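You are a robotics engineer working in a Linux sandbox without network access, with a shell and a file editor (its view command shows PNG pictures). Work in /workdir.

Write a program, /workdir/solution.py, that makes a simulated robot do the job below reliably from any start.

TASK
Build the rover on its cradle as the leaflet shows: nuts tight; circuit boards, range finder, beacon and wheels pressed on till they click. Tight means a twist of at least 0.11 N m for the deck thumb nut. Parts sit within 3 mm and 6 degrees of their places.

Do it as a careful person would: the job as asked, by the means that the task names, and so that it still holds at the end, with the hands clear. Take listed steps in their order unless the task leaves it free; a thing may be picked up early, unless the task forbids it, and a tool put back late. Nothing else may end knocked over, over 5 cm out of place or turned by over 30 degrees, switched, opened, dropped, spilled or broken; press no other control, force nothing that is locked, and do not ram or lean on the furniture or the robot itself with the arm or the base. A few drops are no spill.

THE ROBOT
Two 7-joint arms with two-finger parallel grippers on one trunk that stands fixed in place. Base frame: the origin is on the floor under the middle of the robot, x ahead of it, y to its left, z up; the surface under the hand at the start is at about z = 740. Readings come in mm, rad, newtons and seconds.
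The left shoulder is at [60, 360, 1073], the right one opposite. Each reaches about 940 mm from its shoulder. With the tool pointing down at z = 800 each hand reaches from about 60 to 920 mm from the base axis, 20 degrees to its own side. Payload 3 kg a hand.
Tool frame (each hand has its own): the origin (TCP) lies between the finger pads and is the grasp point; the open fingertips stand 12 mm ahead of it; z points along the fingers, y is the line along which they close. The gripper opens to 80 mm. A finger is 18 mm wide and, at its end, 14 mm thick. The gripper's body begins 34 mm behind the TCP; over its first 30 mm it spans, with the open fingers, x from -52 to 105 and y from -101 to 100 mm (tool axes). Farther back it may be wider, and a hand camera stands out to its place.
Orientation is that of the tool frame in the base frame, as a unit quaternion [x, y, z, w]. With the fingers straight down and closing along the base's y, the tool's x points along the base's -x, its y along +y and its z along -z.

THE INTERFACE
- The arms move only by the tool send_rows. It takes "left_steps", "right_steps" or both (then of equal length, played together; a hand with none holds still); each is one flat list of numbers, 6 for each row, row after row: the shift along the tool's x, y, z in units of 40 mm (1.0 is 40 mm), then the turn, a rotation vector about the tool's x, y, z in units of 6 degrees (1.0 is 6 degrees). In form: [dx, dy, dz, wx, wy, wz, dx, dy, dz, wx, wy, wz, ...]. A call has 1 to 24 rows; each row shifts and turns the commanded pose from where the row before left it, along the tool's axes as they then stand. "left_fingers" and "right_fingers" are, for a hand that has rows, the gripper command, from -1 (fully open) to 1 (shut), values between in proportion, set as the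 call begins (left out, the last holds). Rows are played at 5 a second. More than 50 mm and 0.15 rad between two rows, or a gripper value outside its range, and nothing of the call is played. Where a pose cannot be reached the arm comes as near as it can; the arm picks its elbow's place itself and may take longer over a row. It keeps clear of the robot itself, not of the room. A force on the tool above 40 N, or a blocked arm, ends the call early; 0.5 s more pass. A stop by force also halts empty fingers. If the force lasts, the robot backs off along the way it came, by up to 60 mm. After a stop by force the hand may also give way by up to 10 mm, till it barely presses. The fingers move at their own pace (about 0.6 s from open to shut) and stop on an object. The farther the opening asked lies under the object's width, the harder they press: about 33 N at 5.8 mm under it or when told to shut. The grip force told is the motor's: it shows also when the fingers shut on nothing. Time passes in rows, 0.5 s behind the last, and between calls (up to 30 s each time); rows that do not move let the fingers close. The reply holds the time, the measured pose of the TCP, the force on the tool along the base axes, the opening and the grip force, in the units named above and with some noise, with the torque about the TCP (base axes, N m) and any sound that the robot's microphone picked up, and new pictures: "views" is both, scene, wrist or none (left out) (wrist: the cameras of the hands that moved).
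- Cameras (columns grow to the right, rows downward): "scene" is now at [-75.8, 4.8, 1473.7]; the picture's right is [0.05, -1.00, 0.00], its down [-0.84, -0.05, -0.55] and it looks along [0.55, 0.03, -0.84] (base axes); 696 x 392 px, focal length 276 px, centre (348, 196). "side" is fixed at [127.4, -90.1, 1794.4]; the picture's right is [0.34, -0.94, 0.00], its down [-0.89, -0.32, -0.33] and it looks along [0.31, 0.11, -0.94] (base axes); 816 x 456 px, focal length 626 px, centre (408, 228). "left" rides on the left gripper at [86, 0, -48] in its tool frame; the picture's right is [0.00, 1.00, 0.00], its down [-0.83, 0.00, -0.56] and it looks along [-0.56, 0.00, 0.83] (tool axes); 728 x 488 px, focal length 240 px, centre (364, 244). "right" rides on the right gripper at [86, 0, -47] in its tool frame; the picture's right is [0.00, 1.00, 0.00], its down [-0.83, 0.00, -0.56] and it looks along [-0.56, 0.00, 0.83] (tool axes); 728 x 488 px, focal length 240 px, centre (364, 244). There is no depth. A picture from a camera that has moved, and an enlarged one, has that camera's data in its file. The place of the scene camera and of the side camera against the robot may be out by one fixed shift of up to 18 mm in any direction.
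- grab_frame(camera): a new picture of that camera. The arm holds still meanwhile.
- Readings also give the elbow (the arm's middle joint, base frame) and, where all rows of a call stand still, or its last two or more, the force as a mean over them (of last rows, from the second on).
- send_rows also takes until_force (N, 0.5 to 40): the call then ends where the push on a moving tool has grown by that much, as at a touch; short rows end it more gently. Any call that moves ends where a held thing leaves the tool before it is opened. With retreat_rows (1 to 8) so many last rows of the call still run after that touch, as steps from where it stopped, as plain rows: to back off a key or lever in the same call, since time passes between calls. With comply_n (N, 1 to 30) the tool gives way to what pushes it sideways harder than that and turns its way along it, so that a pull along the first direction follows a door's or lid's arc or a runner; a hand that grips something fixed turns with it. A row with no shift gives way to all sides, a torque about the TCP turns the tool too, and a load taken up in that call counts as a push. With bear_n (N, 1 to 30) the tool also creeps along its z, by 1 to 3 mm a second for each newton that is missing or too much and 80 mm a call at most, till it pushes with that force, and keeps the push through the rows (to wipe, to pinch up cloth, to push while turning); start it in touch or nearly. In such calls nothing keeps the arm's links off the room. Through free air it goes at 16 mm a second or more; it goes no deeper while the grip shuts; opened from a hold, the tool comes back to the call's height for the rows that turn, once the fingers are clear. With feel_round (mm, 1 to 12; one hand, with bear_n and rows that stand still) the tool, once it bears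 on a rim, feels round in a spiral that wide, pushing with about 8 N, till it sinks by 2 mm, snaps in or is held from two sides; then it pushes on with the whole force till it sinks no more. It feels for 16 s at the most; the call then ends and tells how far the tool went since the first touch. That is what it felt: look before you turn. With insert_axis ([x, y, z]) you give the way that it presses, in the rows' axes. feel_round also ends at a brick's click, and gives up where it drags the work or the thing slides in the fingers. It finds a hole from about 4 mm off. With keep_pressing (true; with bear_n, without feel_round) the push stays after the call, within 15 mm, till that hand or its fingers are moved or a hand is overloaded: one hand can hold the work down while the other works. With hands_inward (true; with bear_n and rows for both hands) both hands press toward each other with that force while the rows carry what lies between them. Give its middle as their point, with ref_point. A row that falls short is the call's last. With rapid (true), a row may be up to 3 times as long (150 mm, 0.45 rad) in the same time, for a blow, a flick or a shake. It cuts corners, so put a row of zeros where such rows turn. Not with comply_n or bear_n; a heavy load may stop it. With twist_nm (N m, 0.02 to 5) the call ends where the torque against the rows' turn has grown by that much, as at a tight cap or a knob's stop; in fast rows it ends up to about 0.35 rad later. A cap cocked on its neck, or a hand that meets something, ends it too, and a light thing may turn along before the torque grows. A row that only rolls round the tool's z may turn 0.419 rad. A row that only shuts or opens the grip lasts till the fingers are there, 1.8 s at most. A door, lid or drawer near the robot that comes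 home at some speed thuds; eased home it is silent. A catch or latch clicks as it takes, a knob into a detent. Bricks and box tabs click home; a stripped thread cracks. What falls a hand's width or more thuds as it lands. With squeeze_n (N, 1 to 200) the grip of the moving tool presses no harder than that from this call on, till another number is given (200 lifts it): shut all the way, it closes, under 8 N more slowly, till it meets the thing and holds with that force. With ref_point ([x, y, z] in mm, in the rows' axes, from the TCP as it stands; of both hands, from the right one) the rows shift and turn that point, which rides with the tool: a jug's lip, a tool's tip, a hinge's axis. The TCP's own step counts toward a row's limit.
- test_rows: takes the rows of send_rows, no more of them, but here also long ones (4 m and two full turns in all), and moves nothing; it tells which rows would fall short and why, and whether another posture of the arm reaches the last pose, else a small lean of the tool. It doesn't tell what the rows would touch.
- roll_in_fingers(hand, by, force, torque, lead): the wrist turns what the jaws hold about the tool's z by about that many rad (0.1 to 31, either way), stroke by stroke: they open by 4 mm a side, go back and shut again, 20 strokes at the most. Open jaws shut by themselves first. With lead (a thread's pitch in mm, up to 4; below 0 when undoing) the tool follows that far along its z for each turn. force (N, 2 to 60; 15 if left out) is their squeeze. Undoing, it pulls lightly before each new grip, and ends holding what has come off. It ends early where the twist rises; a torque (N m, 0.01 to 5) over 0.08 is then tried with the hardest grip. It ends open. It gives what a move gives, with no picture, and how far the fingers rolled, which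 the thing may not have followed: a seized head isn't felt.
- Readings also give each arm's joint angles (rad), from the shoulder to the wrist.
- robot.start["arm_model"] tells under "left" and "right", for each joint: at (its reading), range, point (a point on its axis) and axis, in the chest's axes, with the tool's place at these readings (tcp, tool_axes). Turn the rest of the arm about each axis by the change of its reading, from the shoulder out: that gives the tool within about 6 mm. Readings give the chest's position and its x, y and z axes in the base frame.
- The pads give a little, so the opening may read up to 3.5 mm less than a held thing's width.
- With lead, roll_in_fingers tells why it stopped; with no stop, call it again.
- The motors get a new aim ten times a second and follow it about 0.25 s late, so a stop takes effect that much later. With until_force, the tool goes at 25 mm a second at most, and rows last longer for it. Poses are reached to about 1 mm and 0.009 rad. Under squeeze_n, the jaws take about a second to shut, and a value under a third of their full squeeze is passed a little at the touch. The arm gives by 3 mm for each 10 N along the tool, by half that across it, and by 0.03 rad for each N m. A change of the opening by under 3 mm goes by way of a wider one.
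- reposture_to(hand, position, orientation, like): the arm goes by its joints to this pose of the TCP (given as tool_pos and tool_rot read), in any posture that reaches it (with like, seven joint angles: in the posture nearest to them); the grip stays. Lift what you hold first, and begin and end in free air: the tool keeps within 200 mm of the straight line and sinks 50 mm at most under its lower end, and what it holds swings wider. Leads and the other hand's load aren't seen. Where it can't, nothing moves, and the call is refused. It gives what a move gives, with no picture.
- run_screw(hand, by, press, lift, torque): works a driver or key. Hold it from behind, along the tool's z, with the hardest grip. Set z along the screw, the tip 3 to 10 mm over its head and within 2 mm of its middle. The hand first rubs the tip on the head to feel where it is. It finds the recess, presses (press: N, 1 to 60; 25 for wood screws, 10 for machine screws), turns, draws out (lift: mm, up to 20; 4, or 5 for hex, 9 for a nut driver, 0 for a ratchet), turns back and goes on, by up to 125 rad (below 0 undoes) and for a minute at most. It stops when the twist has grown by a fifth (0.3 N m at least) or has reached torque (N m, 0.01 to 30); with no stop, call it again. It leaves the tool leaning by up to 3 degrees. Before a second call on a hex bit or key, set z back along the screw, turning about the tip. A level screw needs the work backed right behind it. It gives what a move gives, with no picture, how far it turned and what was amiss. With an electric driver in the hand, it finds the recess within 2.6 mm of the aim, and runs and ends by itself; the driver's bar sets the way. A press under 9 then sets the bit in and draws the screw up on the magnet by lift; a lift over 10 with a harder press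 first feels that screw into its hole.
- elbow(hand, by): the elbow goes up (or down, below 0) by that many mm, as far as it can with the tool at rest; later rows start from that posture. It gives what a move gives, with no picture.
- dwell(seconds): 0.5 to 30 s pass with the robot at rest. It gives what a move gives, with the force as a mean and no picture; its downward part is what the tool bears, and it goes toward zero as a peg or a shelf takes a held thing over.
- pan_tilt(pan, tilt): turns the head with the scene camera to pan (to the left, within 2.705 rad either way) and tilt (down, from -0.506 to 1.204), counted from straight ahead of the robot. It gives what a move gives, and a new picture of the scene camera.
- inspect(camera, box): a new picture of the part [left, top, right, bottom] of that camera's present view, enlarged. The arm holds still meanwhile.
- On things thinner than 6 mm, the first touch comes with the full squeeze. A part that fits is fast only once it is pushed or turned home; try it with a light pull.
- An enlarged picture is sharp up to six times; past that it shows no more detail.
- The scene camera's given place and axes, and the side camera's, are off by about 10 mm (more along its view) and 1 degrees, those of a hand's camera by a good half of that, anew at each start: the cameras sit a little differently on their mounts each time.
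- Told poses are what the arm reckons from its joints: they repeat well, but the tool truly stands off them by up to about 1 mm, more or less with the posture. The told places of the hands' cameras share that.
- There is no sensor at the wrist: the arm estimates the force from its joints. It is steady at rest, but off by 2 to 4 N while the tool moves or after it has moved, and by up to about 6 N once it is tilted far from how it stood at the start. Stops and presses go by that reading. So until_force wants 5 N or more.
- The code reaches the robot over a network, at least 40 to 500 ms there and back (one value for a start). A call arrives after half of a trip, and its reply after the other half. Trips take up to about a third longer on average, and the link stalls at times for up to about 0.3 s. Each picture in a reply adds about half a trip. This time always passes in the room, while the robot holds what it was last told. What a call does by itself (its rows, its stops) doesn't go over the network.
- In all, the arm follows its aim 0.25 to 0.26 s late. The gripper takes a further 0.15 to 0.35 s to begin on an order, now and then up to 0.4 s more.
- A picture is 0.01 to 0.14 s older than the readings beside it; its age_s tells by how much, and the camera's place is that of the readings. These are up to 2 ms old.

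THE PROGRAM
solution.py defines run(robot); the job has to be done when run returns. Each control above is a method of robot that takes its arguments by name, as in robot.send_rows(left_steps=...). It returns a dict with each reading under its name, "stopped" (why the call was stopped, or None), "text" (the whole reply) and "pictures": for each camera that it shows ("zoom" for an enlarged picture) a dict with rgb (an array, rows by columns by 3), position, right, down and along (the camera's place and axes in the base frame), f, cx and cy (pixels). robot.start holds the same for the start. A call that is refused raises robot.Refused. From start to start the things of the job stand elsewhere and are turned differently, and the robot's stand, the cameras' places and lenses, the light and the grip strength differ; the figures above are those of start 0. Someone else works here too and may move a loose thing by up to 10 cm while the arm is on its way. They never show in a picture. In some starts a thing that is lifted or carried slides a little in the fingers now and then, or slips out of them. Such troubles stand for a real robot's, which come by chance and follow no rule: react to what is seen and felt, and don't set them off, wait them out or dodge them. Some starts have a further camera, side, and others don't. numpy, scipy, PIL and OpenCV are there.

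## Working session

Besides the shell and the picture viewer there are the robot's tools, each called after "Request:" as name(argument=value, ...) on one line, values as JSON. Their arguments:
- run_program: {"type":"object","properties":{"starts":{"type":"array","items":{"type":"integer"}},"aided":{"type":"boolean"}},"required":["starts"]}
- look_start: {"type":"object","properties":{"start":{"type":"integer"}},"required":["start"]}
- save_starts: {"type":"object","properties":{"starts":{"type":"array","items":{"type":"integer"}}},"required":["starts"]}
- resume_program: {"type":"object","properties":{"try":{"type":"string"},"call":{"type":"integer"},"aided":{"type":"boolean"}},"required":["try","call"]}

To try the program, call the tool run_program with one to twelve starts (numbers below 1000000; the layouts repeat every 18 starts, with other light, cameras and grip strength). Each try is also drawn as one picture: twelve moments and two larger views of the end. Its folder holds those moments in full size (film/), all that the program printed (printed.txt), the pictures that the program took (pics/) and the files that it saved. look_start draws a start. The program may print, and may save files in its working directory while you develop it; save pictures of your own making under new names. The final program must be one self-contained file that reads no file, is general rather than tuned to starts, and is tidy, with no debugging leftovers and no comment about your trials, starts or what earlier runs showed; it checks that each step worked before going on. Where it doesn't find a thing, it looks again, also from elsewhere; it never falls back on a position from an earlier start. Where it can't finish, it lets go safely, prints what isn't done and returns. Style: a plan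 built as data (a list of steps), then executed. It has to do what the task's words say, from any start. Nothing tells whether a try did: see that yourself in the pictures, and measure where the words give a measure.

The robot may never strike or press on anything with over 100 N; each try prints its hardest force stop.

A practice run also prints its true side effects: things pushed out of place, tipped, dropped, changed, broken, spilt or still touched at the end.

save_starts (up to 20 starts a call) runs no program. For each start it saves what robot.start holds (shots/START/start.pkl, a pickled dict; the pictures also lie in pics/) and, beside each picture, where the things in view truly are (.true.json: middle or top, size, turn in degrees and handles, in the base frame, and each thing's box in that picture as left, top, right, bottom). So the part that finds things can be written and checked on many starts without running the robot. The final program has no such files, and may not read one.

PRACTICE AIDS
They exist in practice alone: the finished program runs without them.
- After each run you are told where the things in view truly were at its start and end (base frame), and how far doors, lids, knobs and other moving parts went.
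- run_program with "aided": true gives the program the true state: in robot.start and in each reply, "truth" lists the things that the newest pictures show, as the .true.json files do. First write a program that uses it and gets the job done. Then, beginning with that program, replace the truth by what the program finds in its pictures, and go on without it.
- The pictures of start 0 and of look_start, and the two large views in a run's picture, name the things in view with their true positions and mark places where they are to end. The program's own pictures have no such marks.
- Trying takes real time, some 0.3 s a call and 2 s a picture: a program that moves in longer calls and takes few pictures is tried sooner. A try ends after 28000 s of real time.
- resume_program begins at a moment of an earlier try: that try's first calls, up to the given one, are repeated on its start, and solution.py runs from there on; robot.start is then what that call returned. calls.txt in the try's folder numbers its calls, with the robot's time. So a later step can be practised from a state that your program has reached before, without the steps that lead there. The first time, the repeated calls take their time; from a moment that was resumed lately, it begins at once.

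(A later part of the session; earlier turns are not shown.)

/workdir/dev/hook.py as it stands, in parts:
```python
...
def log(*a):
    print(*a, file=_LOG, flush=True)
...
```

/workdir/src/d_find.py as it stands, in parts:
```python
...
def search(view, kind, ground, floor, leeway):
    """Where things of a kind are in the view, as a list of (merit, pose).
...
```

View /workdir/v/ov.png

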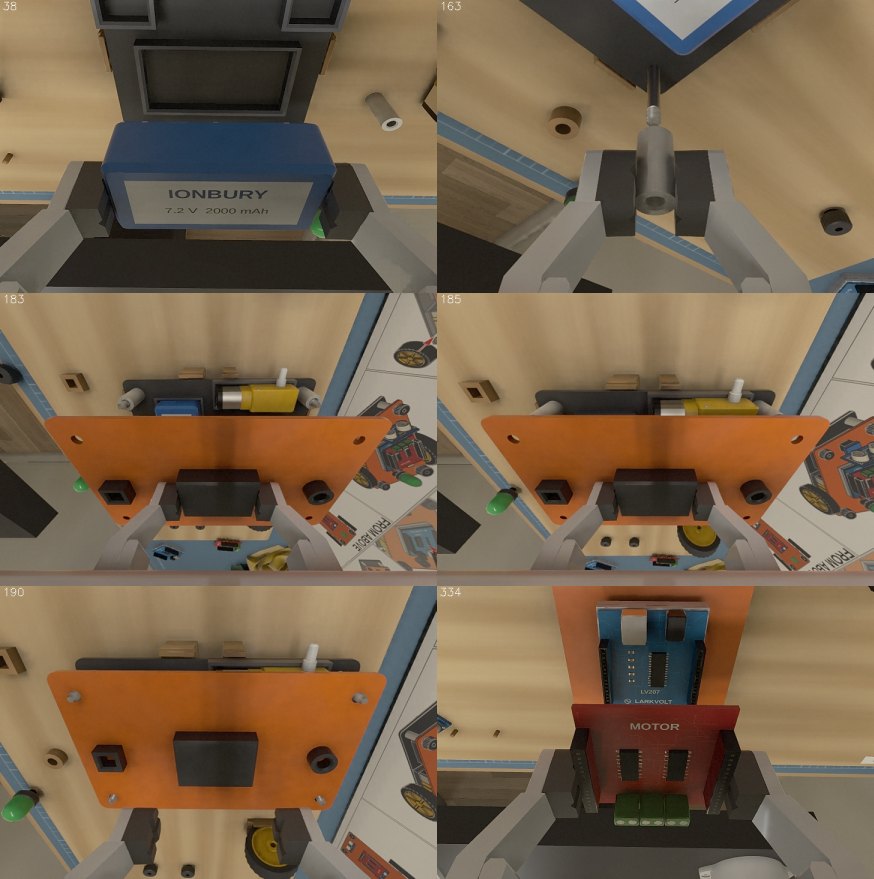

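```bash
cd /workdir; cat src/d_find.py; python dev/ov.py 019_start146 22 190 -r -s 1; python - <<'E'
import cv2,numpy as np
ims=[]
for n,(u,v) in ((22,(248,209)),(185,(105,350)),(190,(50,370))):
    im=cv2.imread(f'/workdir/runs/019_start146/my/{n:04d}.png')
    ims.append(cv2.resize(im[v-50:v+50,u-50:u+50],None,fx=4.5,fy=4.5,interpolation=cv2.INTER_CUBIC))
cv2.imwrite('/workdir/v/f.png',np.hstack(ims))
E
```

```text
# ----------------------------------------------------------------------------
# Finding things
# ----------------------------------------------------------------------------

UPRIGHT, HALF_TURN, UPSIDE_DOWN = np.eye(4), turn(Z, 180), turn(X, 180)
ANY, HALF, ONE = range(0, 360, 15), range(0, 180, 15), [0]
LEAST_MERIT = 0.22


class Kind:
    """A sort of part.

    lies: the ways it may rest, each with the headings to try. twin: a turn that is easily mistaken, and mark: points
    that are darker than their twins. holds: where it may be gripped, as (frame with the fingers closing along y and
    coming down its z, width, how far the TCP may stay above it). spins: the turns that leave it the same. slack: from
    how many degrees it rocks back into a lie when it is let go.
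    """

    def __init__(self, name, count, shape, colour, lies, holds=(), spins=(UPRIGHT,), twin=None, mark=None, slack=0, least_merit=LEAST_MERIT):
        self.name, self.count, self.shape, self.colour = name, count, shape, MATERIALS.index(colour)
        self.holds, self.spins, self.twin, self.mark = holds, np.array(spins), twin, mark
        self.slack, self.least_merit = slack, least_merit
        self.lies = [[self.resting(turn(Z, yaw) @ lie) for yaw in yaws] for lie, yaws in lies]
        telling = np.vstack([rings.reshape(-1, 3) for material, rings in shape.solids if material == colour])
        self.spot_centre = (telling.min(0) + telling.max(0)) / 2
        self.spot_radius = np.prod(np.sort(np.ptp(telling, axis=0))[1:]) ** 0.5 / 2
        self.round, self.skin = len(spins) > 2, shape.skin(6.0)

    def resting(self, lie):
        return shift(z=-moved(lie, self.shape.corners)[:, 2].min()) @ lie

    def aligned(self, pose, model):
        """The same placing, spun to be most like the model pose."""
        poses = pose @ self.spins
        pose = poses[(poses[:, :3, :3] * model[:3, :3]).sum((1, 2)).argmax()]
        if self.round:
            pose = pose @ turn(Z, np.degrees(twist_between(pose, model)[3:] @ pose[:3, 2]))
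        return pose


ROUND = [turn(Z, yaw) for yaw in ANY]
ACROSS = turn(Z, 90)
FRAME = Kind("chassis", 1, CHASSIS, "black", [(UPRIGHT, range(-30, 31, 10))])
KINDS = {kind.name: kind for kind in (
    Kind("deck", 1, DECK, "orange", [(UPRIGHT, range(0, 180, 10))], twin=HALF_TURN,
         holds=[(shift(z=8), 36, [8.6]), (shift(z=8) @ ACROSS, 48, [8.6])]),
    Kind("wheel", 2, WHEEL, "black", [(turn(Y, -90), HALF), (UPRIGHT, ONE)], spins=ROUND,
         holds=[(shift(z=z) @ turn(Y, 90), 59, [3]) for z in (4, -4)]),
    Kind("shield", 1, SHIELD, "red", [(UPRIGHT, ANY)], holds=[(shift(z=12), 54, [7.6, 10.5, 12.5]), (shift(z=7) @ ACROSS, 62, [7.5, 10])]),
    Kind("battery", 1, BATTERY, "blue", [(UPRIGHT, HALF)], twin=HALF_TURN,
         mark=np.insert(lattice(np.arange(4, 8.1), np.arange(-14, 14.1, 0.5)), 2, 19, axis=2),
         holds=[(shift(z=12) @ ACROSS, 38, [8.5, 11]), (shift(z=12), 70, [8.5, 11])]),
    Kind("controller", 1, CONTROLLER, "blue", [(UPRIGHT, ANY)], twin=HALF_TURN,
         holds=[(shift(-3, 0, 6), 56, [8.2, 10.5]), (shift(z=6) @ ACROSS, 70, [8.2, 10.5])]),
    Kind("motor", 2, MOTOR, "yellow", [(turn(X, roll), ANY) for roll in (0, 90, 180)],
         holds=[(side @ shift(5, 0, 2), 19, [8.4, 11]) for side in (UPRIGHT, UPSIDE_DOWN)]
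         + [(side @ ACROSS, 63.6, [6]) for side in (UPRIGHT, UPSIDE_DOWN)]),
    Kind("beacon", 1, BEACON, "green", [(UPRIGHT, ONE), (turn(Y, 93), ANY)], spins=ROUND, holds=[(shift(z=10), 22, [8, 11])]),
    Kind("finder", 1, FINDER, "blue", [(turn(Y, pitch), ANY) for pitch in (0, 90, -85)],
         holds=[(shift(-1.5, 0, 29) @ ACROSS, 19, [2, 8]), (shift(6, 0, 26), 48, [3, 9, 16]), (shift(-5, 0, 29), 42, [8, 12, 14])]),
    Kind("nut", 4, NUT, "black", [(UPRIGHT, ONE), (UPSIDE_DOWN, ONE), (turn(Y, 90), range(0, 360, 30))], spins=ROUND,
         holds=[(shift(z=7.5), 19, [7.5, 10.5, 12.5]), (shift(z=7.5) @ UPSIDE_DOWN, 19, [8.7, 10.5, 12]),
                (shift(z=6) @ turn(X, 90), 12, [6, 9])], slack=18, least_merit=0.35),
    Kind("spacer", 4, SPACER, "white", [(UPRIGHT, ONE), (turn(Y, 90), HALF)], spins=ROUND + [UPSIDE_DOWN @ spin for spin in ROUND],
         holds=[(UPRIGHT, 12, [11, 8.6, 13, 17]), (turn(X, 90), 22, [8.6])], least_merit=0.33))}


def stencil(view, shape, pose, pixels):
    """Weights by pixel and material that reward the shape's colours inside its outline and punish them round it."""
    material = shape.looks(view.cast(shape, pose, pixels.reshape(-1, 2))[1], pose).reshape(pixels.shape[:2])
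    inside = material[..., None] == np.arange(len(MATERIALS))
    areas = inside.sum((0, 1))
    shares = np.sqrt(areas) / max(np.sqrt(areas).sum(), 1)
    ring = cv2.dilate((material >= 0).astype(np.uint8), np.ones((5, 5), np.uint8)) & (material < 0)
    return (inside * shares / areas.clip(1) - ring[..., None] * shares / max(ring.sum(), 1)).astype(np.float32)


def evidence(view, pixels, covered):
    """Above zero where the pixels look like each material; zero where nothing can be told."""
    known = view.inside(pixels) & (sample(covered, pixels) == 0)
    return (view.likeness(pixels) - 0.4).astype(np.float32) * known[..., None]


def patch(view, shape, pose, rim=0):
    """A square lattice of pixels that takes in the shape."""
    steps = np.arange(-14 - rim, 15 + rim) * shape.radius / view.pixel_size(moved(pose, shape.middle)) / 12
    return view.project(moved(pose, shape.middle)) + lattice(steps, steps)


def colour_match(view, shape, pose, covered):
    pixels = patch(view, shape, pose)
    return (stencil(view, shape, pose, pixels) * evidence(view, pixels, covered)).sum()


def rated(view, shape, fitted, covered):
    """A fit's merit, by its edges and its colours, and its pose."""
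    pose, support = fitted
    return support * colour_match(view, shape, pose, covered).clip(0) ** 0.5, pose


def spots(view, kind, ground, covered):
    """The pixels at which the kind's colour gathers in a spot of its size; ground is an even lattice of points."""
    pixels = view.project(ground)
    seen = view.inside(pixels)
    if not seen.any():
        return []
    window = np.ix_(seen.any(1), seen.any(0))
    pixels, blur = pixels[window], 0.6 * kind.spot_radius / np.linalg.norm(ground[0, 1] - ground[0, 0])
    colour = view.likeness(pixels, kind.colour) * seen[window] * (sample(covered, pixels) == 0)
    near, far = (cv2.GaussianBlur(colour, (0, 0), blur * k, borderType=cv2.BORDER_CONSTANT) for k in (1, 2))
    height = near - far
    peaks = np.argwhere((height > 0.04) & (height == cv2.dilate(height, np.ones((int(blur) * 2 + 1,) * 2, np.uint8))))
    return [pixels[i, j] for i, j in sorted(peaks, key=lambda at: -height[tuple(at)])[:kind.count + 4]]


def slid(view, shape, pose, covered, steps=8):
    """The pose shifted level to where the colours suit it best, with that score."""
    pixels = patch(view, shape, pose, steps)
    weights, seen = stencil(view, shape, pose, pixels[steps:-steps, steps:-steps]), evidence(view, pixels, covered)
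    scores = sum(cv2.matchTemplate(seen[..., m], weights[..., m], cv2.TM_CCORR) for m in {0, *weights.nonzero()[2]})
    i, j = np.unravel_index(scores.argmax(), scores.shape)
    here, there = view.at_height(pixels[[steps + 14, i + 14], [steps + 14, j + 14]], moved(pose, shape.middle)[2])
    return scores[i, j], shift(*(there - here)) @ pose


def search(view, kind, ground, floor, leeway):
    """Where things of a kind are in the view, as a list of (merit, pose).

    floor gives the height of the surface under a point, and leeway how far a pose may stray from lying flat on it.
    """
    covered, shape, found = view.covered(), kind.shape, []
    for pixel in spots(view, kind, ground, covered):
        options = []
        for lies in kind.lies:
            scored = []
            for lie in lies:
                spot = moved(lie, kind.spot_centre)
                level = floor(view.at_height(pixel, floor(ground.mean((0, 1))) + spot[2]))
                scored.append(slid(view, shape, shift(*(view.at_height(pixel, level + spot[2]) - spot)) @ lie, covered))
            options += sorted(scored, key=lambda option: -option[0])[:2]
        least = max(0.1, 0.7 * max(score for score, _ in options))
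        poses = [pose for score, pose in options if score > least]
        fits = [rated(view, shape, fit([(view, shape)], pose, leeway(shape, pose), 2 + shape.radius / 10), covered)
                for pose in poses + [pose @ kind.twin for pose in poses[:1] if kind.twin is not None]]
        if fits:
            merit, pose = max(fits, key=lambda option: option[0])
            if kind.mark is not None:
                pose = min(pose, pose @ kind.twin, key=lambda way: sample(view.tones, view.project(moved(way, kind.mark))).mean())
            found.append((merit, pose))
    return found


def facing(wheel, outward):
    """A wheel's pose with its z, which runs to the side with the spokes, roughly along the outward direction."""
    return max(wheel, wheel @ UPSIDE_DOWN, key=lambda pose: pose[:3, 2] @ outward)


def wrong_way_round(view, wheel):
    """Whether the view shows a plain disc on the side where the wheel should have spokes, or spokes on the other."""
    eye, angles = unit(moved(inverse(wheel), view.camera[:3, 3])), np.radians(range(0, 360, 3))
    rays = np.c_[np.cos(angles), np.sin(angles)][:, None] * np.arange(10, 19)[:, None]
    pixels = view.project(moved(wheel, np.insert(rays, 2, 8.5 * np.sign(eye[2]), axis=2)))
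    seen = view.inside(pixels) & (sample(view.covered(), pixels) == 0)
    ring = np.where(seen, sample(view.tones, pixels).mean(2), np.nan).mean(1)
    ripple = np.abs(np.roll(ring, 2) + np.roll(ring, -2) - 2 * ring)
    return abs(eye[2]) > 0.3 and np.isnan(ripple).mean() < 0.4 and (np.nanmean(ripple) > 0.028) != (eye[2] > 0)


def settled(kind, pose):
    """The pose without a tilt that is too slight to be real; a round part is spun to have its y axis level."""
    if tilt(pose) < (5 if kind.round else 2):
        axis = Z * np.sign(pose[2, 2])
        across = unit(np.cross(axis, pose[:3, 0]))
    elif kind.round:
        axis = pose[:3, 2]
        across = unit(np.cross(Z, axis))
    else:
        return pose
    return frame(pose[:3, 3], np.c_[np.cross(across, axis), across, axis])


class Thing:
    """A part at its latest known pose."""

    def __init__(self, kind, pose):
        self.kind, self.shape, self.pose = kind, kind.shape, pose

    @property
    def centre(self):
        return moved(self.pose, self.shape.middle)

    @property
    def corners(self):
        return moved(self.pose, self.shape.corners)


class Scene:
    """The bench, the rover's parts by name, and the loose parts, as far as they are known."""

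    def __init__(self, chassis):
        self.bench, self.leaflet = chassis, chassis @ shift(305, -15, MAT_TOP)
        self.rover, self.loose = {"chassis": Thing(FRAME, chassis)}, []

    def ground(self, step=2.0, near=None, within=0.0):
        """A lattice of points just over the table: all of it, or round a point."""
        low, high = np.array([(-255.0, -680.0), (200.0, 630.0)])
        if near is not None:
            low, high = np.clip(moved(inverse(self.bench), near)[:2] + [[-within], [within]], low, high)
        xs, ys = (np.arange(a, b + 2 * step, step) for a, b in zip(low, high))
        return moved(self.bench, np.insert(lattice(xs, ys), 2, BOARD_TOP + 10, axis=2))

    def past_board(self, point):
        """How far the point lies outside the board's outline (below zero: inside)."""
        return (np.abs(moved(inverse(self.bench), point)[..., :2] + (40, 0)) - (160, 340)).max(-1)

    def floor(self, point):
        return self.bench[2, 3] + (BOARD_TOP if self.past_board(point) < 0 else MAT_TOP)

    def leeway(self, shape, pose):
        """Small parts lie flat, unless at the board's edge; large ones may lean on anything."""
        flat = shape.radius < 25 and abs(self.past_board(moved(pose, shape.middle))) > 14
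        return doubt(6, 0.7, 3, 10) if flat else doubt(6, 4, 8, 10)

    def settle(self, thing):
        """Corrects a loose thing's pose for what must be so: it lies on the table, neither in it nor just over it."""
        thing.pose = settled(thing.kind, thing.pose)
        points = moved(thing.pose, thing.kind.skin)
        drop = (points[:, 2] - self.bench[2, 3] - np.where(self.past_board(points) < -3, BOARD_TOP, MAT_TOP)).min()
        if drop < 2.5:
            thing.pose = shift(z=-max(drop, -4)) @ thing.pose

    def standing(self, without=()):
        """What stands about, as (shape, pose)."""
        return [(CLOTHS, self.bench), (LEAFLET, self.leaflet)] + [
            (thing.shape, thing.pose) for thing in [*self.rover.values(), *self.loose] if thing not in without]

    def spot(self, views, kind, ground, without=()):
        """The likely things of a kind in the views, other than the known ones, best first, as (merit, pose)."""
        found, new = [], []
        for view in views:
            view.hiders = view.hand + self.standing(without) + [(LABEL, self.bench)] * (kind.colour == WHITE)
            found += search(view, kind, ground, self.floor, self.leeway)
        for merit, pose in sorted(found, key=lambda option: -option[0]):
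            centre = moved(pose, kind.shape.middle)
            if merit > kind.least_merit and moved(inverse(self.bench), centre)[0] > -240 and all(
                    np.linalg.norm(centre - moved(other, kind.shape.middle)) > 0.8 * kind.shape.radius for _, other in new):
                new.append((merit, pose))
        return new

    def refit(self, views, thing, covariance, reach, expected=None):
        """Draws a thing's pose to the views, and gives the share of its edges that they bear out."""
        for view in views:
            view.hiders = view.hand + self.standing([thing])
        thing.pose, support = best_fit([(view, thing.shape) for view in views], thing.pose, covariance, reach, expected)
        return support

    def refit_rover(self, views, covariance, reach, least=0.25):
        """Draws the rover to the views as one piece, if they bear out that least share of its edges; tells whether they do."""
        parts, old = list(self.rover.values()), self.rover["chassis"].pose
        whole = Shape([solid for part in parts for solid in placed(inverse(old) @ part.pose, part.shape.solids)])
        for view in views:
            view.hiders = view.hand + self.standing(parts)
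        new, support = fit([(view, whole) for view in views], old, covariance, reach, self.bench)
        if support > least:
            for part in parts:
                part.pose = new @ inverse(old) @ part.pose
            self.bench = shift(z=0.7 * (self.bench - new)[2, 3]) @ settled(FRAME, new)
        return support > least
```

View /workdir/v/f.png

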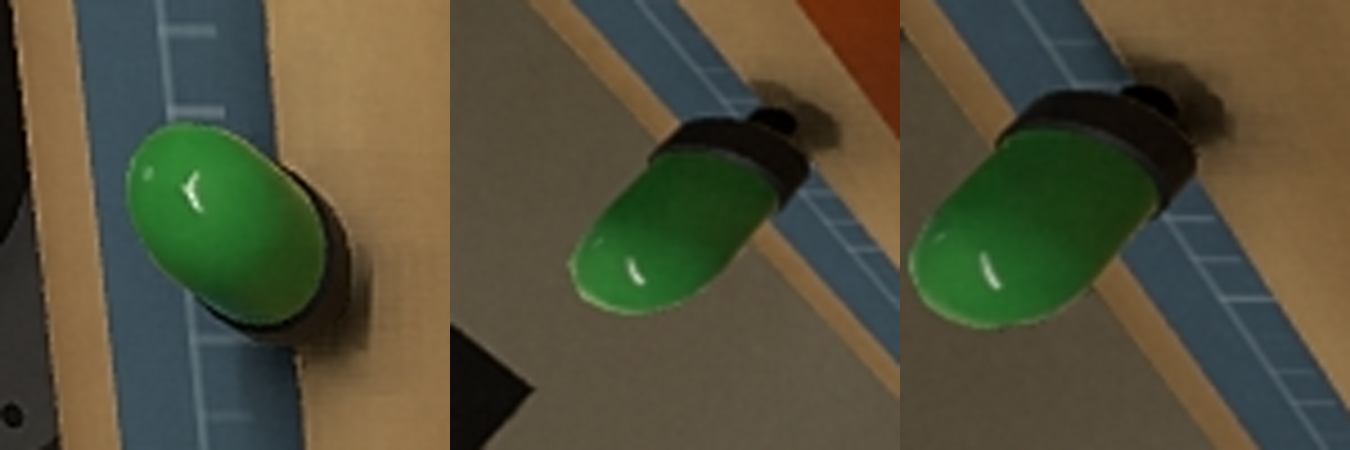

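```bash
cd /workdir; python - <<'E'
import glob,re
import numpy as np
for f in sorted(glob.glob('runs/01[89]_*/log.txt')):
    last=None; step=''; out=[]
    for l in open(f):
        if l.startswith('==='): step=l[4:].split(' after')[0]
        m=re.search(r'rover v(\[.*?\]) s=([\d.]+) d=.* at \[(.*?)\] \[(.*?)\]',l)
        if m:
            p=np.array(m[3].split(),float); r=np.array(m[4].split(),float)
            if last is not None and (np.linalg.norm((p-last)[:2])>2.2): out.append(f'{step} v{m[1]} {(p-last).round(1)}')
            last=p
    print(f.split('/')[1],out)
E
```

```text
018_start121 ['deck v[204] [-1.4  2.3  1.8]']
018_start122 ['front right spacer v[211] [1.  2.6 1.9]']
018_start123 ['controller v[369] [ 0.7 -2.1 -0.3]', 'range finder v[547, 555] [-0.5 -2.2  0.5]', 'range finder v[572] [ 0.5  2.2 -0.3]']
018_start124 ['front right spacer v[221] [ 1.2 -2.4  0.8]', 'rear right nut v[291] [-3.1  0.6 -0.2]', 'controller v[403] [-1.7 -1.5  0.3]', 'range finder v[469] [-1.6 -2.3 -0.2]', 'left wheel v[492] [ 1.2  2.2 -0.2]']
018_start126 []
018_start129 ['controller v[335] [-2.5 -2.4  0.1]', 'right wheel v[461] [0.4 2.6 1.1]']
018_start130 []
018_start131 ['rear right nut v[267] [-3.  -0.1 -0.5]']
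018_start132 []
018_start133 ['right wheel v[433] [-1.   3.3 -0.5]']
018_start134 ['front left nut v[301] [-2.5 -1.2 -0.3]']
018_start135 ['rear right nut v[282] [-2.7 -1.2 -0.9]']
019_start144 []
019_start145 []
019_start146 ['beacon v[419, 426] [-1.7 -2.1 -0. ]', 'beacon v[713, 720] [-3.5  0.5 -0.6]', 'beacon v[755, 762] [ 1.3 -1.9  0. ]', 'beacon v[769, 776] [-2.8  1.8  0.4]', 'beacon v[797, 804] [ 1.6 -1.8 -0. ]', 'beacon v[811, 818] [-3.2  1.6  0.2]', 'beacon v[1049, 1056] [-2.   1.8  0.2]']
019_start147 []
019_start151 ['rear right spacer v[130] [-2.1 -0.7  0.3]']
019_start152 ['rear right nut v[245] [-4.7  0.3 -0.2]']
019_start154 ['rear right nut v[258] [-2.   1.6  0.6]']
019_start155 ['front right spacer v[178] [-0.4 -2.3 -1.5]']
019_start156 []
019_start159 ['front right nut v[290] [-0.7 -2.3  0.4]']
019_start160 ['left motor v[82] [-1.5 -2.6  0.1]', 'controller v[427] [-3.9 -2.2  0.1]']
019_start161 []
```

```bash
cd /workdir; grep -n "^===" runs/019_start152/log.txt; awk '/=== rear left nut/,/=== rear right nut/' runs/019_start152/log.txt | grep -v "refit\|miss" | tail -32 | cut -c1-260; awk '/=== front right nut/,/=== controller/' runs/019_start160/log.txt | grep -v "refit\|miss" | tail -30 | cut -c1-260
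```

```text
21:=== battery after call 25 real 145s cpu 20s
70:=== left motor after call 49 real 261s cpu 26s
115:=== right motor after call 70 real 331s cpu 30s
159:=== rear left spacer after call 91 real 389s cpu 33s
208:=== rear right spacer after call 113 real 450s cpu 38s
257:=== front left spacer after call 136 real 515s cpu 43s
304:=== front right spacer after call 158 real 586s cpu 47s
347:=== deck after call 178 real 633s cpu 50s
389:=== rear left nut after call 198 real 670s cpu 54s
451:=== rear right nut after call 231 real 1114s cpu 57s
512:=== front left nut after call 264 real 1586s cpu 60s
564:=== front right nut after call 291 real 2048s cpu 64s
621:=== controller after call 322 real 2811s cpu 68s
658:=== shield after call 340 real 2847s cpu 72s
694:=== beacon after call 357 real 2893s cpu 77s
733:=== range finder after call 377 real 2944s cpu 80s
773:=== left wheel after call 398 real 3017s cpu 84s
882:=== right wheel after call 464 real 3244s cpu 100s
1002:=== end real 3453s cpu 109s
#202 286s send_r l 3  -> [497.9, 40.6, 802.4] F[-1.3, 0.5, 1.3] T[-0.24, -0.14, 0.03] w25.5 g0.0
#204 288s send_r l 1  -> [497.9, 40.4, 784.4] F[-2.7, 0.3, 0.7] T[-0.32, -0.28, 0.0] w25.5 g0.1
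#205 289s send_r l 1 {'until_force': 8} -> [497.9, 40.9, 763.2] F[-2.5, 0.5, 1.2] T[-0.24, -0.23, 0.16] w25.5 g0.2
#206 290s send_r l 1 {'left_fingers': 1.0} -> [498.2, 40.9, 763.4] F[-3.1, 0.9, 0.5] T[-0.24, -0.24, 0.04] w19.3 g27.8
#207 291s send_r l 3  -> [497.5, 41.1, 822.0] F[-1.4, 0.1, -1.3] T[-0.34, -0.25, 0.05] w19.3 g26.9
#208 292s repost l   -> [497.4, 41.1, 871.7] F[-0.9, 1.1, -0.7] T[-0.29, -0.08, -0.07] w19.3 g27.4
#209 294s repost l   -> [657.0, -10.9, 873.3] F[-1.3, 0.8, -1.2] T[-0.35, -0.23, 0.01] w19.3 g27.6
#210 295s send_r l 1  -> [655.4, -11.1, 863.2] F[0.0, 0.6, 1.5] T[-0.11, -0.01, -0.14] w19.3 g26.7
   rover v[211] s=0.65 d=[-0.01  0.11 -0.59] [-0.  0.  0.] at [580.34 -50.56 775.11] [0.2 0.  0.4]
#212 296s send_r l 2  -> [657.0, -11.6, 828.6] F[-1.2, -0.8, -0.8] T[-0.13, -0.03, -0.04] w19.3 g26.5
   rover v[211, 213] s=0.61 d=[-0.02 -0.01  0.06] [-0.   0.1  0. ] at [580.32 -50.57 775.16] [0.2 0.1 0.4]
#214 298s send_r l 1  -> [657.0, -10.5, 826.0] F[-1.0, -0.5, -1.9] T[-0.09, -0.07, -0.04] w19.3 g26.4
#215 300s send_r l 7 {'until_force': 8} -> [656.8, -10.7, 820.4] F[-1.1, -0.5, -0.4] T[-0.13, -0.1, 0.1] w19.3 g26.8 STOP<row 7 (left hand): the force on the tool changed by as much as was asked>
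#216 310s send_r l 5 {'bear_n': 8, 'insert_axis': [0.0, -0.02, 1.0], 'feel_round': 3} -> [652.2, -9.1, 820.2] F[-2.8, -1.0, 2.4] T[-0.18, 0.08, 0.06] w19.0 g26.3 the left tool went since the first touch: [-4.7, 1.5, -0.2] STOP<row 5 (left hand): it sank and be
   short 4.63 off [-4.58  1.98  0.  ] [-0.5  0.8 -0.9]
#217 329s roll_i l  {'by': 6.5, 'force': 20, 'torque': 0.17, 'lead': 0.8} -> [652.2, -8.3, 819.2] F[-0.5, 0.6, 1.6] T[-0.29, -0.03, -0.09] w31.1 g0.1 fingers rolled: 6.493 strokes: 3 KEY fingers rolled KEY strokes
#218 330s send_r l 1 {'until_force': 8} -> [652.5, -8.4, 819.4] F[-0.4, 0.4, 1.3] T[-0.24, -0.06, -0.04] w31.1 g0.0
#219 390s roll_i l  {'by': 13, 'force': 20, 'torque': 0.17, 'lead': 0.8} -> [651.6, -9.5, 817.0] F[0.0, 1.1, 0.7] T[-0.17, 0.1, 0.04] w31.1 g0.1 fingers rolled: 13.003 strokes: 6 KEY fingers rolled KEY strokes
#220 391s send_r l 1 {'until_force': 8} -> [651.8, -8.2, 819.6] F[-0.3, 0.6, -0.3] T[-0.29, -0.12, -0.06] w31.1 g0.0
#221 441s roll_i l  {'by': 13, 'force': 20, 'torque': 0.17, 'lead': 0.8} -> [652.3, -9.5, 817.0] F[-1.4, 0.8, 1.1] T[-0.34, -0.1, -0.08] w31.1 g0.0 fingers rolled: 13.003 strokes: 6 KEY fingers rolled KEY strokes
#222 442s send_r l 1 {'until_force': 8} -> [652.0, -8.8, 820.3] F[-0.3, 1.2, -0.3] T[-0.33, -0.11, 0.05] w31.1 g0.1
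#223 493s roll_i l  {'by': 13, 'force': 20, 'torque': 0.17, 'lead': 0.8} -> [651.5, -9.8, 818.4] F[-1.4, 0.9, 0.1] T[-0.34, -0.27, -0.07] w31.1 g0.1 fingers rolled: 7.051 strokes: 7 STOP<the twist at the wrist rose to the torque asked for> KEY fingers rolled K
#224 493s send_r l 1 {'until_force': 8} -> [651.5, -9.1, 819.2] F[-1.6, 0.8, 0.4] T[-0.25, -0.22, -0.04] w31.1 g0.1
#225 507s roll_i l  {'by': 13, 'force': 20, 'torque': 0.17, 'lead': 0.8} -> [651.7, -9.2, 819.5] F[-1.4, 0.7, -0.8] T[-0.23, -0.07, -0.09] w29.7 g0.1 fingers rolled: 0.524 strokes: 2 STOP<the twist at the wrist rose to the torque asked for> KEY fingers rolled 
#226 510s send_r l 8 {'left_fingers': 0.22} -> [651.7, -9.2, 819.5] F[-1.2, 0.8, -1.1] T[-0.2, -0.09, -0.12] w30.8 g0.1
#227 510s send_r l 1 {'until_force': 8} -> [651.7, -9.2, 819.5] F[-1.0, 0.7, -1.0] T[-0.23, -0.09, -0.12] w30.8 g0.1
#228 534s roll_i l  {'by': 13, 'force': 20, 'torque': 0.17, 'lead': 0.8} -> [652.5, -9.4, 819.7] F[-0.7, -0.1, 0.2] T[-0.24, 0.09, -0.07] w30.0 g0.1 fingers rolled: 0.785 strokes: 2 STOP<the twist at the wrist rose to the torque asked for> KEY fingers rolled K
#229 535s send_r l 1 {'until_force': 8} -> [651.8, -9.0, 819.7] F[-0.1, -0.9, 0.5] T[-0.21, 0.1, 0.03] w30.0 g0.1
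#230 564s roll_i l  {'by': 13, 'force': 20, 'torque': 0.17, 'lead': 0.8} -> [652.5, -10.3, 818.1] F[-0.7, 0.2, -1.2] T[-0.2, -0.22, -0.11] w31.1 g0.0 fingers rolled: 3.159 strokes: 4 STOP<the twist at the wrist rose to the torque asked for> KEY fingers rolled 
#231 565s send_r l 2  -> [652.0, -10.2, 863.3] F[-1.9, 1.1, -1.4] T[-0.18, -0.17, -0.02] w31.1 g0.1
   SEATED [0. 0. 0.] [-0. -0.  0.]
=== rear right nut after call 231 real 1114s cpu 57s
#389 1207s send_r r 1  -> [574.6, -342.6, 784.9] F[-1.1, 0.2, 2.5] T[-0.1, -0.04, 0.05] w26.4 g0.1
#390 1208s send_r r 1 {'until_force': 8} -> [574.8, -342.7, 763.0] F[-0.2, 0.6, 2.6] T[-0.14, 0.04, 0.2] w26.4 g0.1
#391 1209s send_r r 1 {'right_fingers': 1.0} -> [574.9, -342.7, 762.9] F[-0.7, 0.7, 2.3] T[-0.15, -0.04, 0.18] w19.0 g44.3
#392 1210s send_r r 3  -> [574.3, -343.1, 822.4] F[-1.2, 0.8, 0.6] T[-0.01, 0.0, 0.09] w19.0 g44.0
#393 1213s repost r   -> [500.9, -91.9, 871.8] F[0.7, 0.7, -0.5] T[-0.19, 0.17, 0.06] w19.0 g43.9
#394 1214s send_r r 1  -> [500.6, -91.1, 861.1] F[-0.2, 1.4, 0.6] T[-0.21, -0.06, 0.12] w19.0 g44.0
   rover v[395] s=0.48 d=[-0.51  0.14 -0.61] [-0.3  0.   0.2] at [576.7  -52.29 774.85] [-0.2 -0.1 -0.3]
#396 1216s send_r r 2  -> [501.0, -91.1, 827.7] F[0.5, 0.3, -0.5] T[-0.12, 0.14, 0.05] w19.0 g43.7
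   rover v[395, 397] s=0.49 d=[-0.1  -0.12  0.19] [-0.  0. -0.] at [576.6  -52.41 775.04] [-0.3 -0.1 -0.3]
#398 1218s send_r r 1  -> [499.6, -91.9, 825.7] F[0.9, 0.8, 1.4] T[-0.16, 0.19, 0.11] w19.0 g44.0
#399 1220s send_r r 7 {'until_force': 8} -> [500.3, -91.3, 820.3] F[-0.5, 0.2, 1.7] T[-0.16, 0.02, 0.17] w19.0 g43.8 STOP<row 5 (right hand): the force on the tool changed by as much as was asked>
#400 1236s send_r r 5 {'bear_n': 8, 'insert_axis': [-0.0, 0.0, 1.0], 'feel_round': 3} -> [495.6, -94.3, 819.8] F[0.4, 0.5, -0.2] T[-0.02, 0.08, 0.16] w19.0 g43.7 the right tool went since the first touch: [-4.5, -3.2, -0.3] STOP<row 5 (right hand): it sank and
   short 4.78 off [-4.49 -2.84 -0.  ] [-0.3 -0.3 -1.1]
#401 1265s roll_i r  {'by': 6.5, 'force': 20, 'torque': 0.17, 'lead': 0.8} -> [495.5, -94.4, 819.6] F[-0.5, 0.3, -0.4] T[-0.13, -0.14, 0.25] w31.4 g0.0 fingers rolled: 6.493 strokes: 4 KEY fingers rolled KEY strokes
#402 1266s send_r r 1 {'until_force': 8} -> [495.7, -94.4, 818.6] F[-0.5, 0.7, 0.3] T[-0.19, -0.06, 0.2] w31.4 g0.0
#403 1318s roll_i r  {'by': 13, 'force': 20, 'torque': 0.17, 'lead': 0.8} -> [496.7, -94.7, 818.1] F[-0.5, 0.5, 0.5] T[-0.14, -0.02, 0.18] w31.0 g0.1 fingers rolled: 13.003 strokes: 6 KEY fingers rolled KEY strokes
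#404 1319s send_r r 1 {'until_force': 8} -> [495.9, -94.6, 818.4] F[0.0, 0.6, -0.1] T[-0.14, 0.01, 0.23] w31.0 g0.0
#405 1370s roll_i r  {'by': 13, 'force': 20, 'torque': 0.17, 'lead': 0.8} -> [495.8, -94.6, 818.2] F[-0.6, -0.2, 0.3] T[-0.06, 0.11, 0.1] w31.0 g0.1 fingers rolled: 13.003 strokes: 6 KEY fingers rolled KEY strokes
#406 1371s send_r r 1 {'until_force': 8} -> [495.8, -94.5, 818.1] F[0.1, 1.3, -0.5] T[-0.24, 0.12, 0.14] w31.0 g0.1
#407 1407s roll_i r  {'by': 13, 'force': 20, 'torque': 0.17, 'lead': 0.8} -> [496.2, -94.6, 818.0] F[0.8, 1.1, 0.3] T[-0.21, 0.13, 0.15] w30.1 g0.1 fingers rolled: 5.672 strokes: 5 STOP<the twist at the wrist rose to the torque asked for> KEY fingers rolled KE
#408 1408s send_r r 1 {'until_force': 8} -> [496.1, -94.7, 819.2] F[0.3, 0.3, -0.5] T[-0.12, 0.11, 0.15] w30.1 g0.1
#409 1436s roll_i r  {'by': 13, 'force': 20, 'torque': 0.17, 'lead': 0.8} -> [496.2, -94.2, 819.5] F[-0.3, -0.3, 0.1] T[0.05, 0.06, 0.18] w29.8 g0.2 fingers rolled: 3.107 strokes: 4 STOP<the twist at the wrist rose to the torque asked for> KEY fingers rolled K
#410 1438s send_r r 8 {'right_fingers': 0.22} -> [496.2, -94.2, 819.5] F[0.0, 0.0, 0.0] T[0.0, 0.05, 0.15] w30.7 g0.0
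#411 1438s send_r r 1 {'until_force': 8} -> [496.4, -94.1, 818.4] F[-0.3, 1.4, 0.8] T[-0.11, 0.01, 0.2] w30.7 g0.1
#412 1476s roll_i r  {'by': 13, 'force': 20, 'torque': 0.17, 'lead': 0.8} -> [496.3, -93.9, 818.8] F[0.4, 0.1, 0.6] T[-0.01, 0.12, 0.19] w31.0 g0.1 fingers rolled: 4.067 strokes: 5 STOP<the twist at the wrist rose to the torque asked for> KEY fingers rolled KE
#413 1477s send_r r 1 {'until_force': 8} -> [495.7, -94.8, 818.8] F[-0.6, 0.7, 0.3] T[-0.06, 0.06, 0.17] w31.0 g0.1
#414 1532s roll_i r  {'by': 13, 'force': 20, 'torque': 0.17, 'lead': 0.8} -> [495.6, -93.7, 819.7] F[0.0, 1.1, 0.3] T[-0.25, 0.05, 0.16] w30.7 g0.1 fingers rolled: 9.407 strokes: 6 STOP<the twist at the wrist rose to the torque asked for> KEY fingers rolled KE
#415 1533s send_r r 2  -> [495.3, -93.7, 864.9] F[0.4, 0.3, -0.7] T[-0.11, 0.02, 0.12] w30.7 g0.1
   SEATED [0. 0. 0.] [0. 0. 0.]
=== controller after call 415 real 3360s cpu 103s
```

```bash
cd /workdir; grep -l crack runs/*/log.txt; for s in 144 155; do echo ---- $s; grep -n -B12 -A14 "TROUBLE a place" runs/019_start$s/log.txt | grep -v "refit\|miss" | cut -c1-230; done; echo ---- 156; grep -n -B6 -A10 "TROUBLE" runs/019_start156/log.txt | grep -v "refit\|miss" | cut -c1-330
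```

```text
---- 144
786-   plan right wheel direct=True c=0.5 w=59 take [537.16 154.41 780.67] [-180.     0.2  -90. ] leave [527.11  68.47 790.41] [179.8   0.  -90. ] q=[ 0.74  0.67  0.    1.87  0.01  0.6  -0.83] 0.1s
787-#404 1352s send_r r 3  -> [537.1, 154.6, 820.5] F[-1.4, -1.4, 0.3] T[0.32, -0.24, 0.0] w66.3 g0.1
790-#406 1354s send_r r 1  -> [536.6, 154.3, 803.4] F[-1.4, -1.0, -0.5] T[0.25, 0.04, 0.02] w66.3 g0.0
792-#407 1356s send_r r 1 {'until_force': 8} -> [538.1, 153.8, 781.8] F[-1.6, -1.8, 0.7] T[0.37, -0.04, -0.04] w66.3 g0.0
794-#408 1357s send_r r 1 {'right_fingers': 1.0} -> [537.8, 153.8, 781.5] F[-1.2, -1.6, -0.5] T[0.19, -0.12, 0.13] w58.8 g31.9
795-#409 1359s send_r r 3  -> [537.2, 153.7, 840.9] F[-1.2, -1.8, -2.1] T[0.26, -0.06, -0.12] w58.8 g31.7
797-#410 1360s repost r   -> [526.9, 80.6, 836.2] F[-1.3, 0.1, -1.1] T[0.2, 0.14, -0.17] w58.8 g31.9
798:   !! TROUBLE a place is out of reach
799-#411 1361s send_r r 2  -> [527.7, 81.0, 865.3] F[-0.9, -2.2, -1.1] T[0.38, -0.11, -0.09] w58.8 g32.0
801-#412 1363s repost r   -> [537.6, 153.6, 836.6] F[-1.4, -2.2, -2.3] T[0.3, -0.1, -0.32] w58.8 g32.3
802-#413 1364s send_r r 2  -> [536.9, 153.8, 801.6] F[-0.7, -1.3, -0.2] T[0.18, -0.23, -0.14] w58.8 g32.3
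806-#415 1368s send_r r 13 {'until_force': 6} -> [537.1, 154.1, 780.8] F[-0.4, -1.4, -0.9] T[0.2, -0.09, -0.13] w58.8 g31.9 STOP<row 13 (right hand): the force on the tool changed by as much as was asked>
808-#416 1370s send_r r 1 {'right_fingers': -0.6} -> [537.0, 154.0, 780.9] F[-0.4, -0.7, 0.0] T[0.17, -0.04, -0.09] w63.8 g0.0
809-#417 1371s send_r r 2  -> [536.7, 154.0, 825.2] F[-0.9, -1.5, -1.3] T[0.28, -0.04, -0.11] w63.8 g0.1
811-   plan left wheel direct=True c=0.4 w=59 take [537.05 154.76 780.64] [180.    0.1  89.9] leave [527.11  68.47 790.41] [-179.8   -0.    90. ] q=[ 0.56  0.5   0.    2.2   0.    0.44 -1.02] 0.2s
812-   plan left wheel direct=True c=1.2 w=59 take [ 540.58 -154.12  780.6 ] [-180.   -10.1   90. ] leave [527.11  68.99 790.37] [179.8 -10.  -90. ] q=[0.57 0.5  0.   2.24 0.45 0.35 1.72] 0.4s
---- 155
871-   plan left wheel direct=True c=0.5 w=59 take [ 540.12 -156.13  780.25] [180.   -0.1  89.8] leave [529.82 -72.15 790.36] [179.8   0.6  89.7] q=[ 0.74  0.68  0.    1.86  0.01  0.59 -0.84] 0.1s
872-#451 1372s send_r l 3  -> [540.3, -156.0, 820.5] F[0.1, 0.9, 0.6] T[0.27, 0.04, -0.12] w65.7 g0.1
875-#453 1374s send_r l 1  -> [540.4, -156.4, 802.8] F[0.4, 0.4, 0.7] T[0.1, 0.24, 0.09] w65.7 g0.1
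877-#454 1376s send_r l 1 {'until_force': 8} -> [539.7, -155.8, 782.0] F[0.5, -0.2, -0.1] T[0.25, 0.15, 0.0] w65.7 g0.1
879-#455 1378s send_r l 1 {'left_fingers': 1.0} -> [539.7, -156.2, 782.1] F[0.3, -0.3, 1.7] T[0.23, 0.13, 0.0] w58.8 g36.6
880-#456 1379s send_r l 3  -> [539.8, -156.6, 840.9] F[1.6, -1.5, -2.1] T[0.36, 0.57, 0.07] w58.8 g37.3
882-#457 1380s repost l   -> [529.6, -84.2, 835.9] F[0.4, -0.9, 0.5] T[0.41, 0.0, -0.08] w58.8 g37.2
883:   !! TROUBLE a place is out of reach
884-#458 1382s send_r l 2  -> [529.4, -84.6, 865.5] F[0.7, -0.1, -0.8] T[0.25, 0.28, -0.01] w58.8 g36.8
886-#459 1383s repost l   -> [540.8, -156.5, 837.2] F[0.5, 0.7, 0.0] T[0.22, 0.45, 0.18] w58.8 g37.0
887-#460 1384s send_r l 2  -> [539.4, -156.0, 801.9] F[1.3, 0.0, 0.3] T[-0.05, 0.43, 0.03] w58.8 g37.1
891-#462 1388s send_r l 13 {'until_force': 6} -> [540.8, -156.3, 782.7] F[0.1, -0.9, 2.4] T[0.35, 0.4, 0.11] w58.8 g36.8 STOP<row 12 (left hand): the force on the tool changed by as much as was asked>
893-#463 1390s send_r l 1 {'left_fingers': -0.6} -> [540.8, -156.3, 782.7] F[0.7, -0.5, 1.7] T[0.32, 0.42, 0.11] w63.8 g0.1
894-#464 1391s send_r l 2  -> [540.3, -155.8, 827.5] F[0.5, 0.5, -0.7] T[0.03, 0.21, 0.03] w63.8 g0.0
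896-   plan right wheel direct=True c=0.7 w=59 take [ 540.78 -156.25  780.25] [180.    5.4 -90.1] leave [529.82 -72.41 790.35] [-179.8    4.4  -90.3] q=[ 0.55  0.5   0.    2.22  0.17  0.38 -1.17] 0.3s
897-#465 1394s repost l   -> [400.6, 400.4, 1180.4] F[1.3, 0.4, -1.2] T[0.26, 0.41, -0.11] w63.8 g0.1
---- 156
503-#256 728s send_r r 1 {'until_force': 8} -> [426.3, -414.0, 758.8] F[-0.5, -0.5, 0.2] T[0.08, -0.03, 0.3] w26.0 g0.1
505-#257 730s send_r r 1 {'right_fingers': 1.0} -> [426.3, -414.2, 758.8] F[-0.5, -0.7, 0.3] T[0.0, -0.08, 0.26] w18.5 g32.5
506-#258 731s send_r r 3  -> [426.1, -413.9, 819.8] F[-1.7, 0.2, -1.3] T[0.13, -0.04, 0.03] w18.5 g33.4
508:   !! TROUBLE reposture_to was refused: it found no way there; nothing moved
509-#259 reposture_to REFUSED reposture_to was refused: it found no way there; nothing moved
510-#260 732s send_r r 2  -> [426.0, -414.1, 865.4] F[0.2, 0.5, -0.8] T[0.07, 0.09, 0.25] w18.5 g33.6
512-#261 734s repost r   -> [426.3, -414.1, 813.8] F[1.3, -0.6, -0.4] T[0.05, 0.09, 0.35] w18.5 g33.2
513-#262 735s send_r r 2  -> [426.6, -414.2, 779.4] F[0.8, -1.7, 1.4] T[-0.03, 0.05, 0.31] w18.5 g32.8
517-#264 739s send_r r 13 {'until_force': 6} -> [426.1, -413.7, 758.3] F[-0.9, -1.4, 1.8] T[-0.1, -0.07, 0.24] w18.5 g33.2 STOP<row 13 (right hand): the force on the tool changed by as much as was asked>
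```

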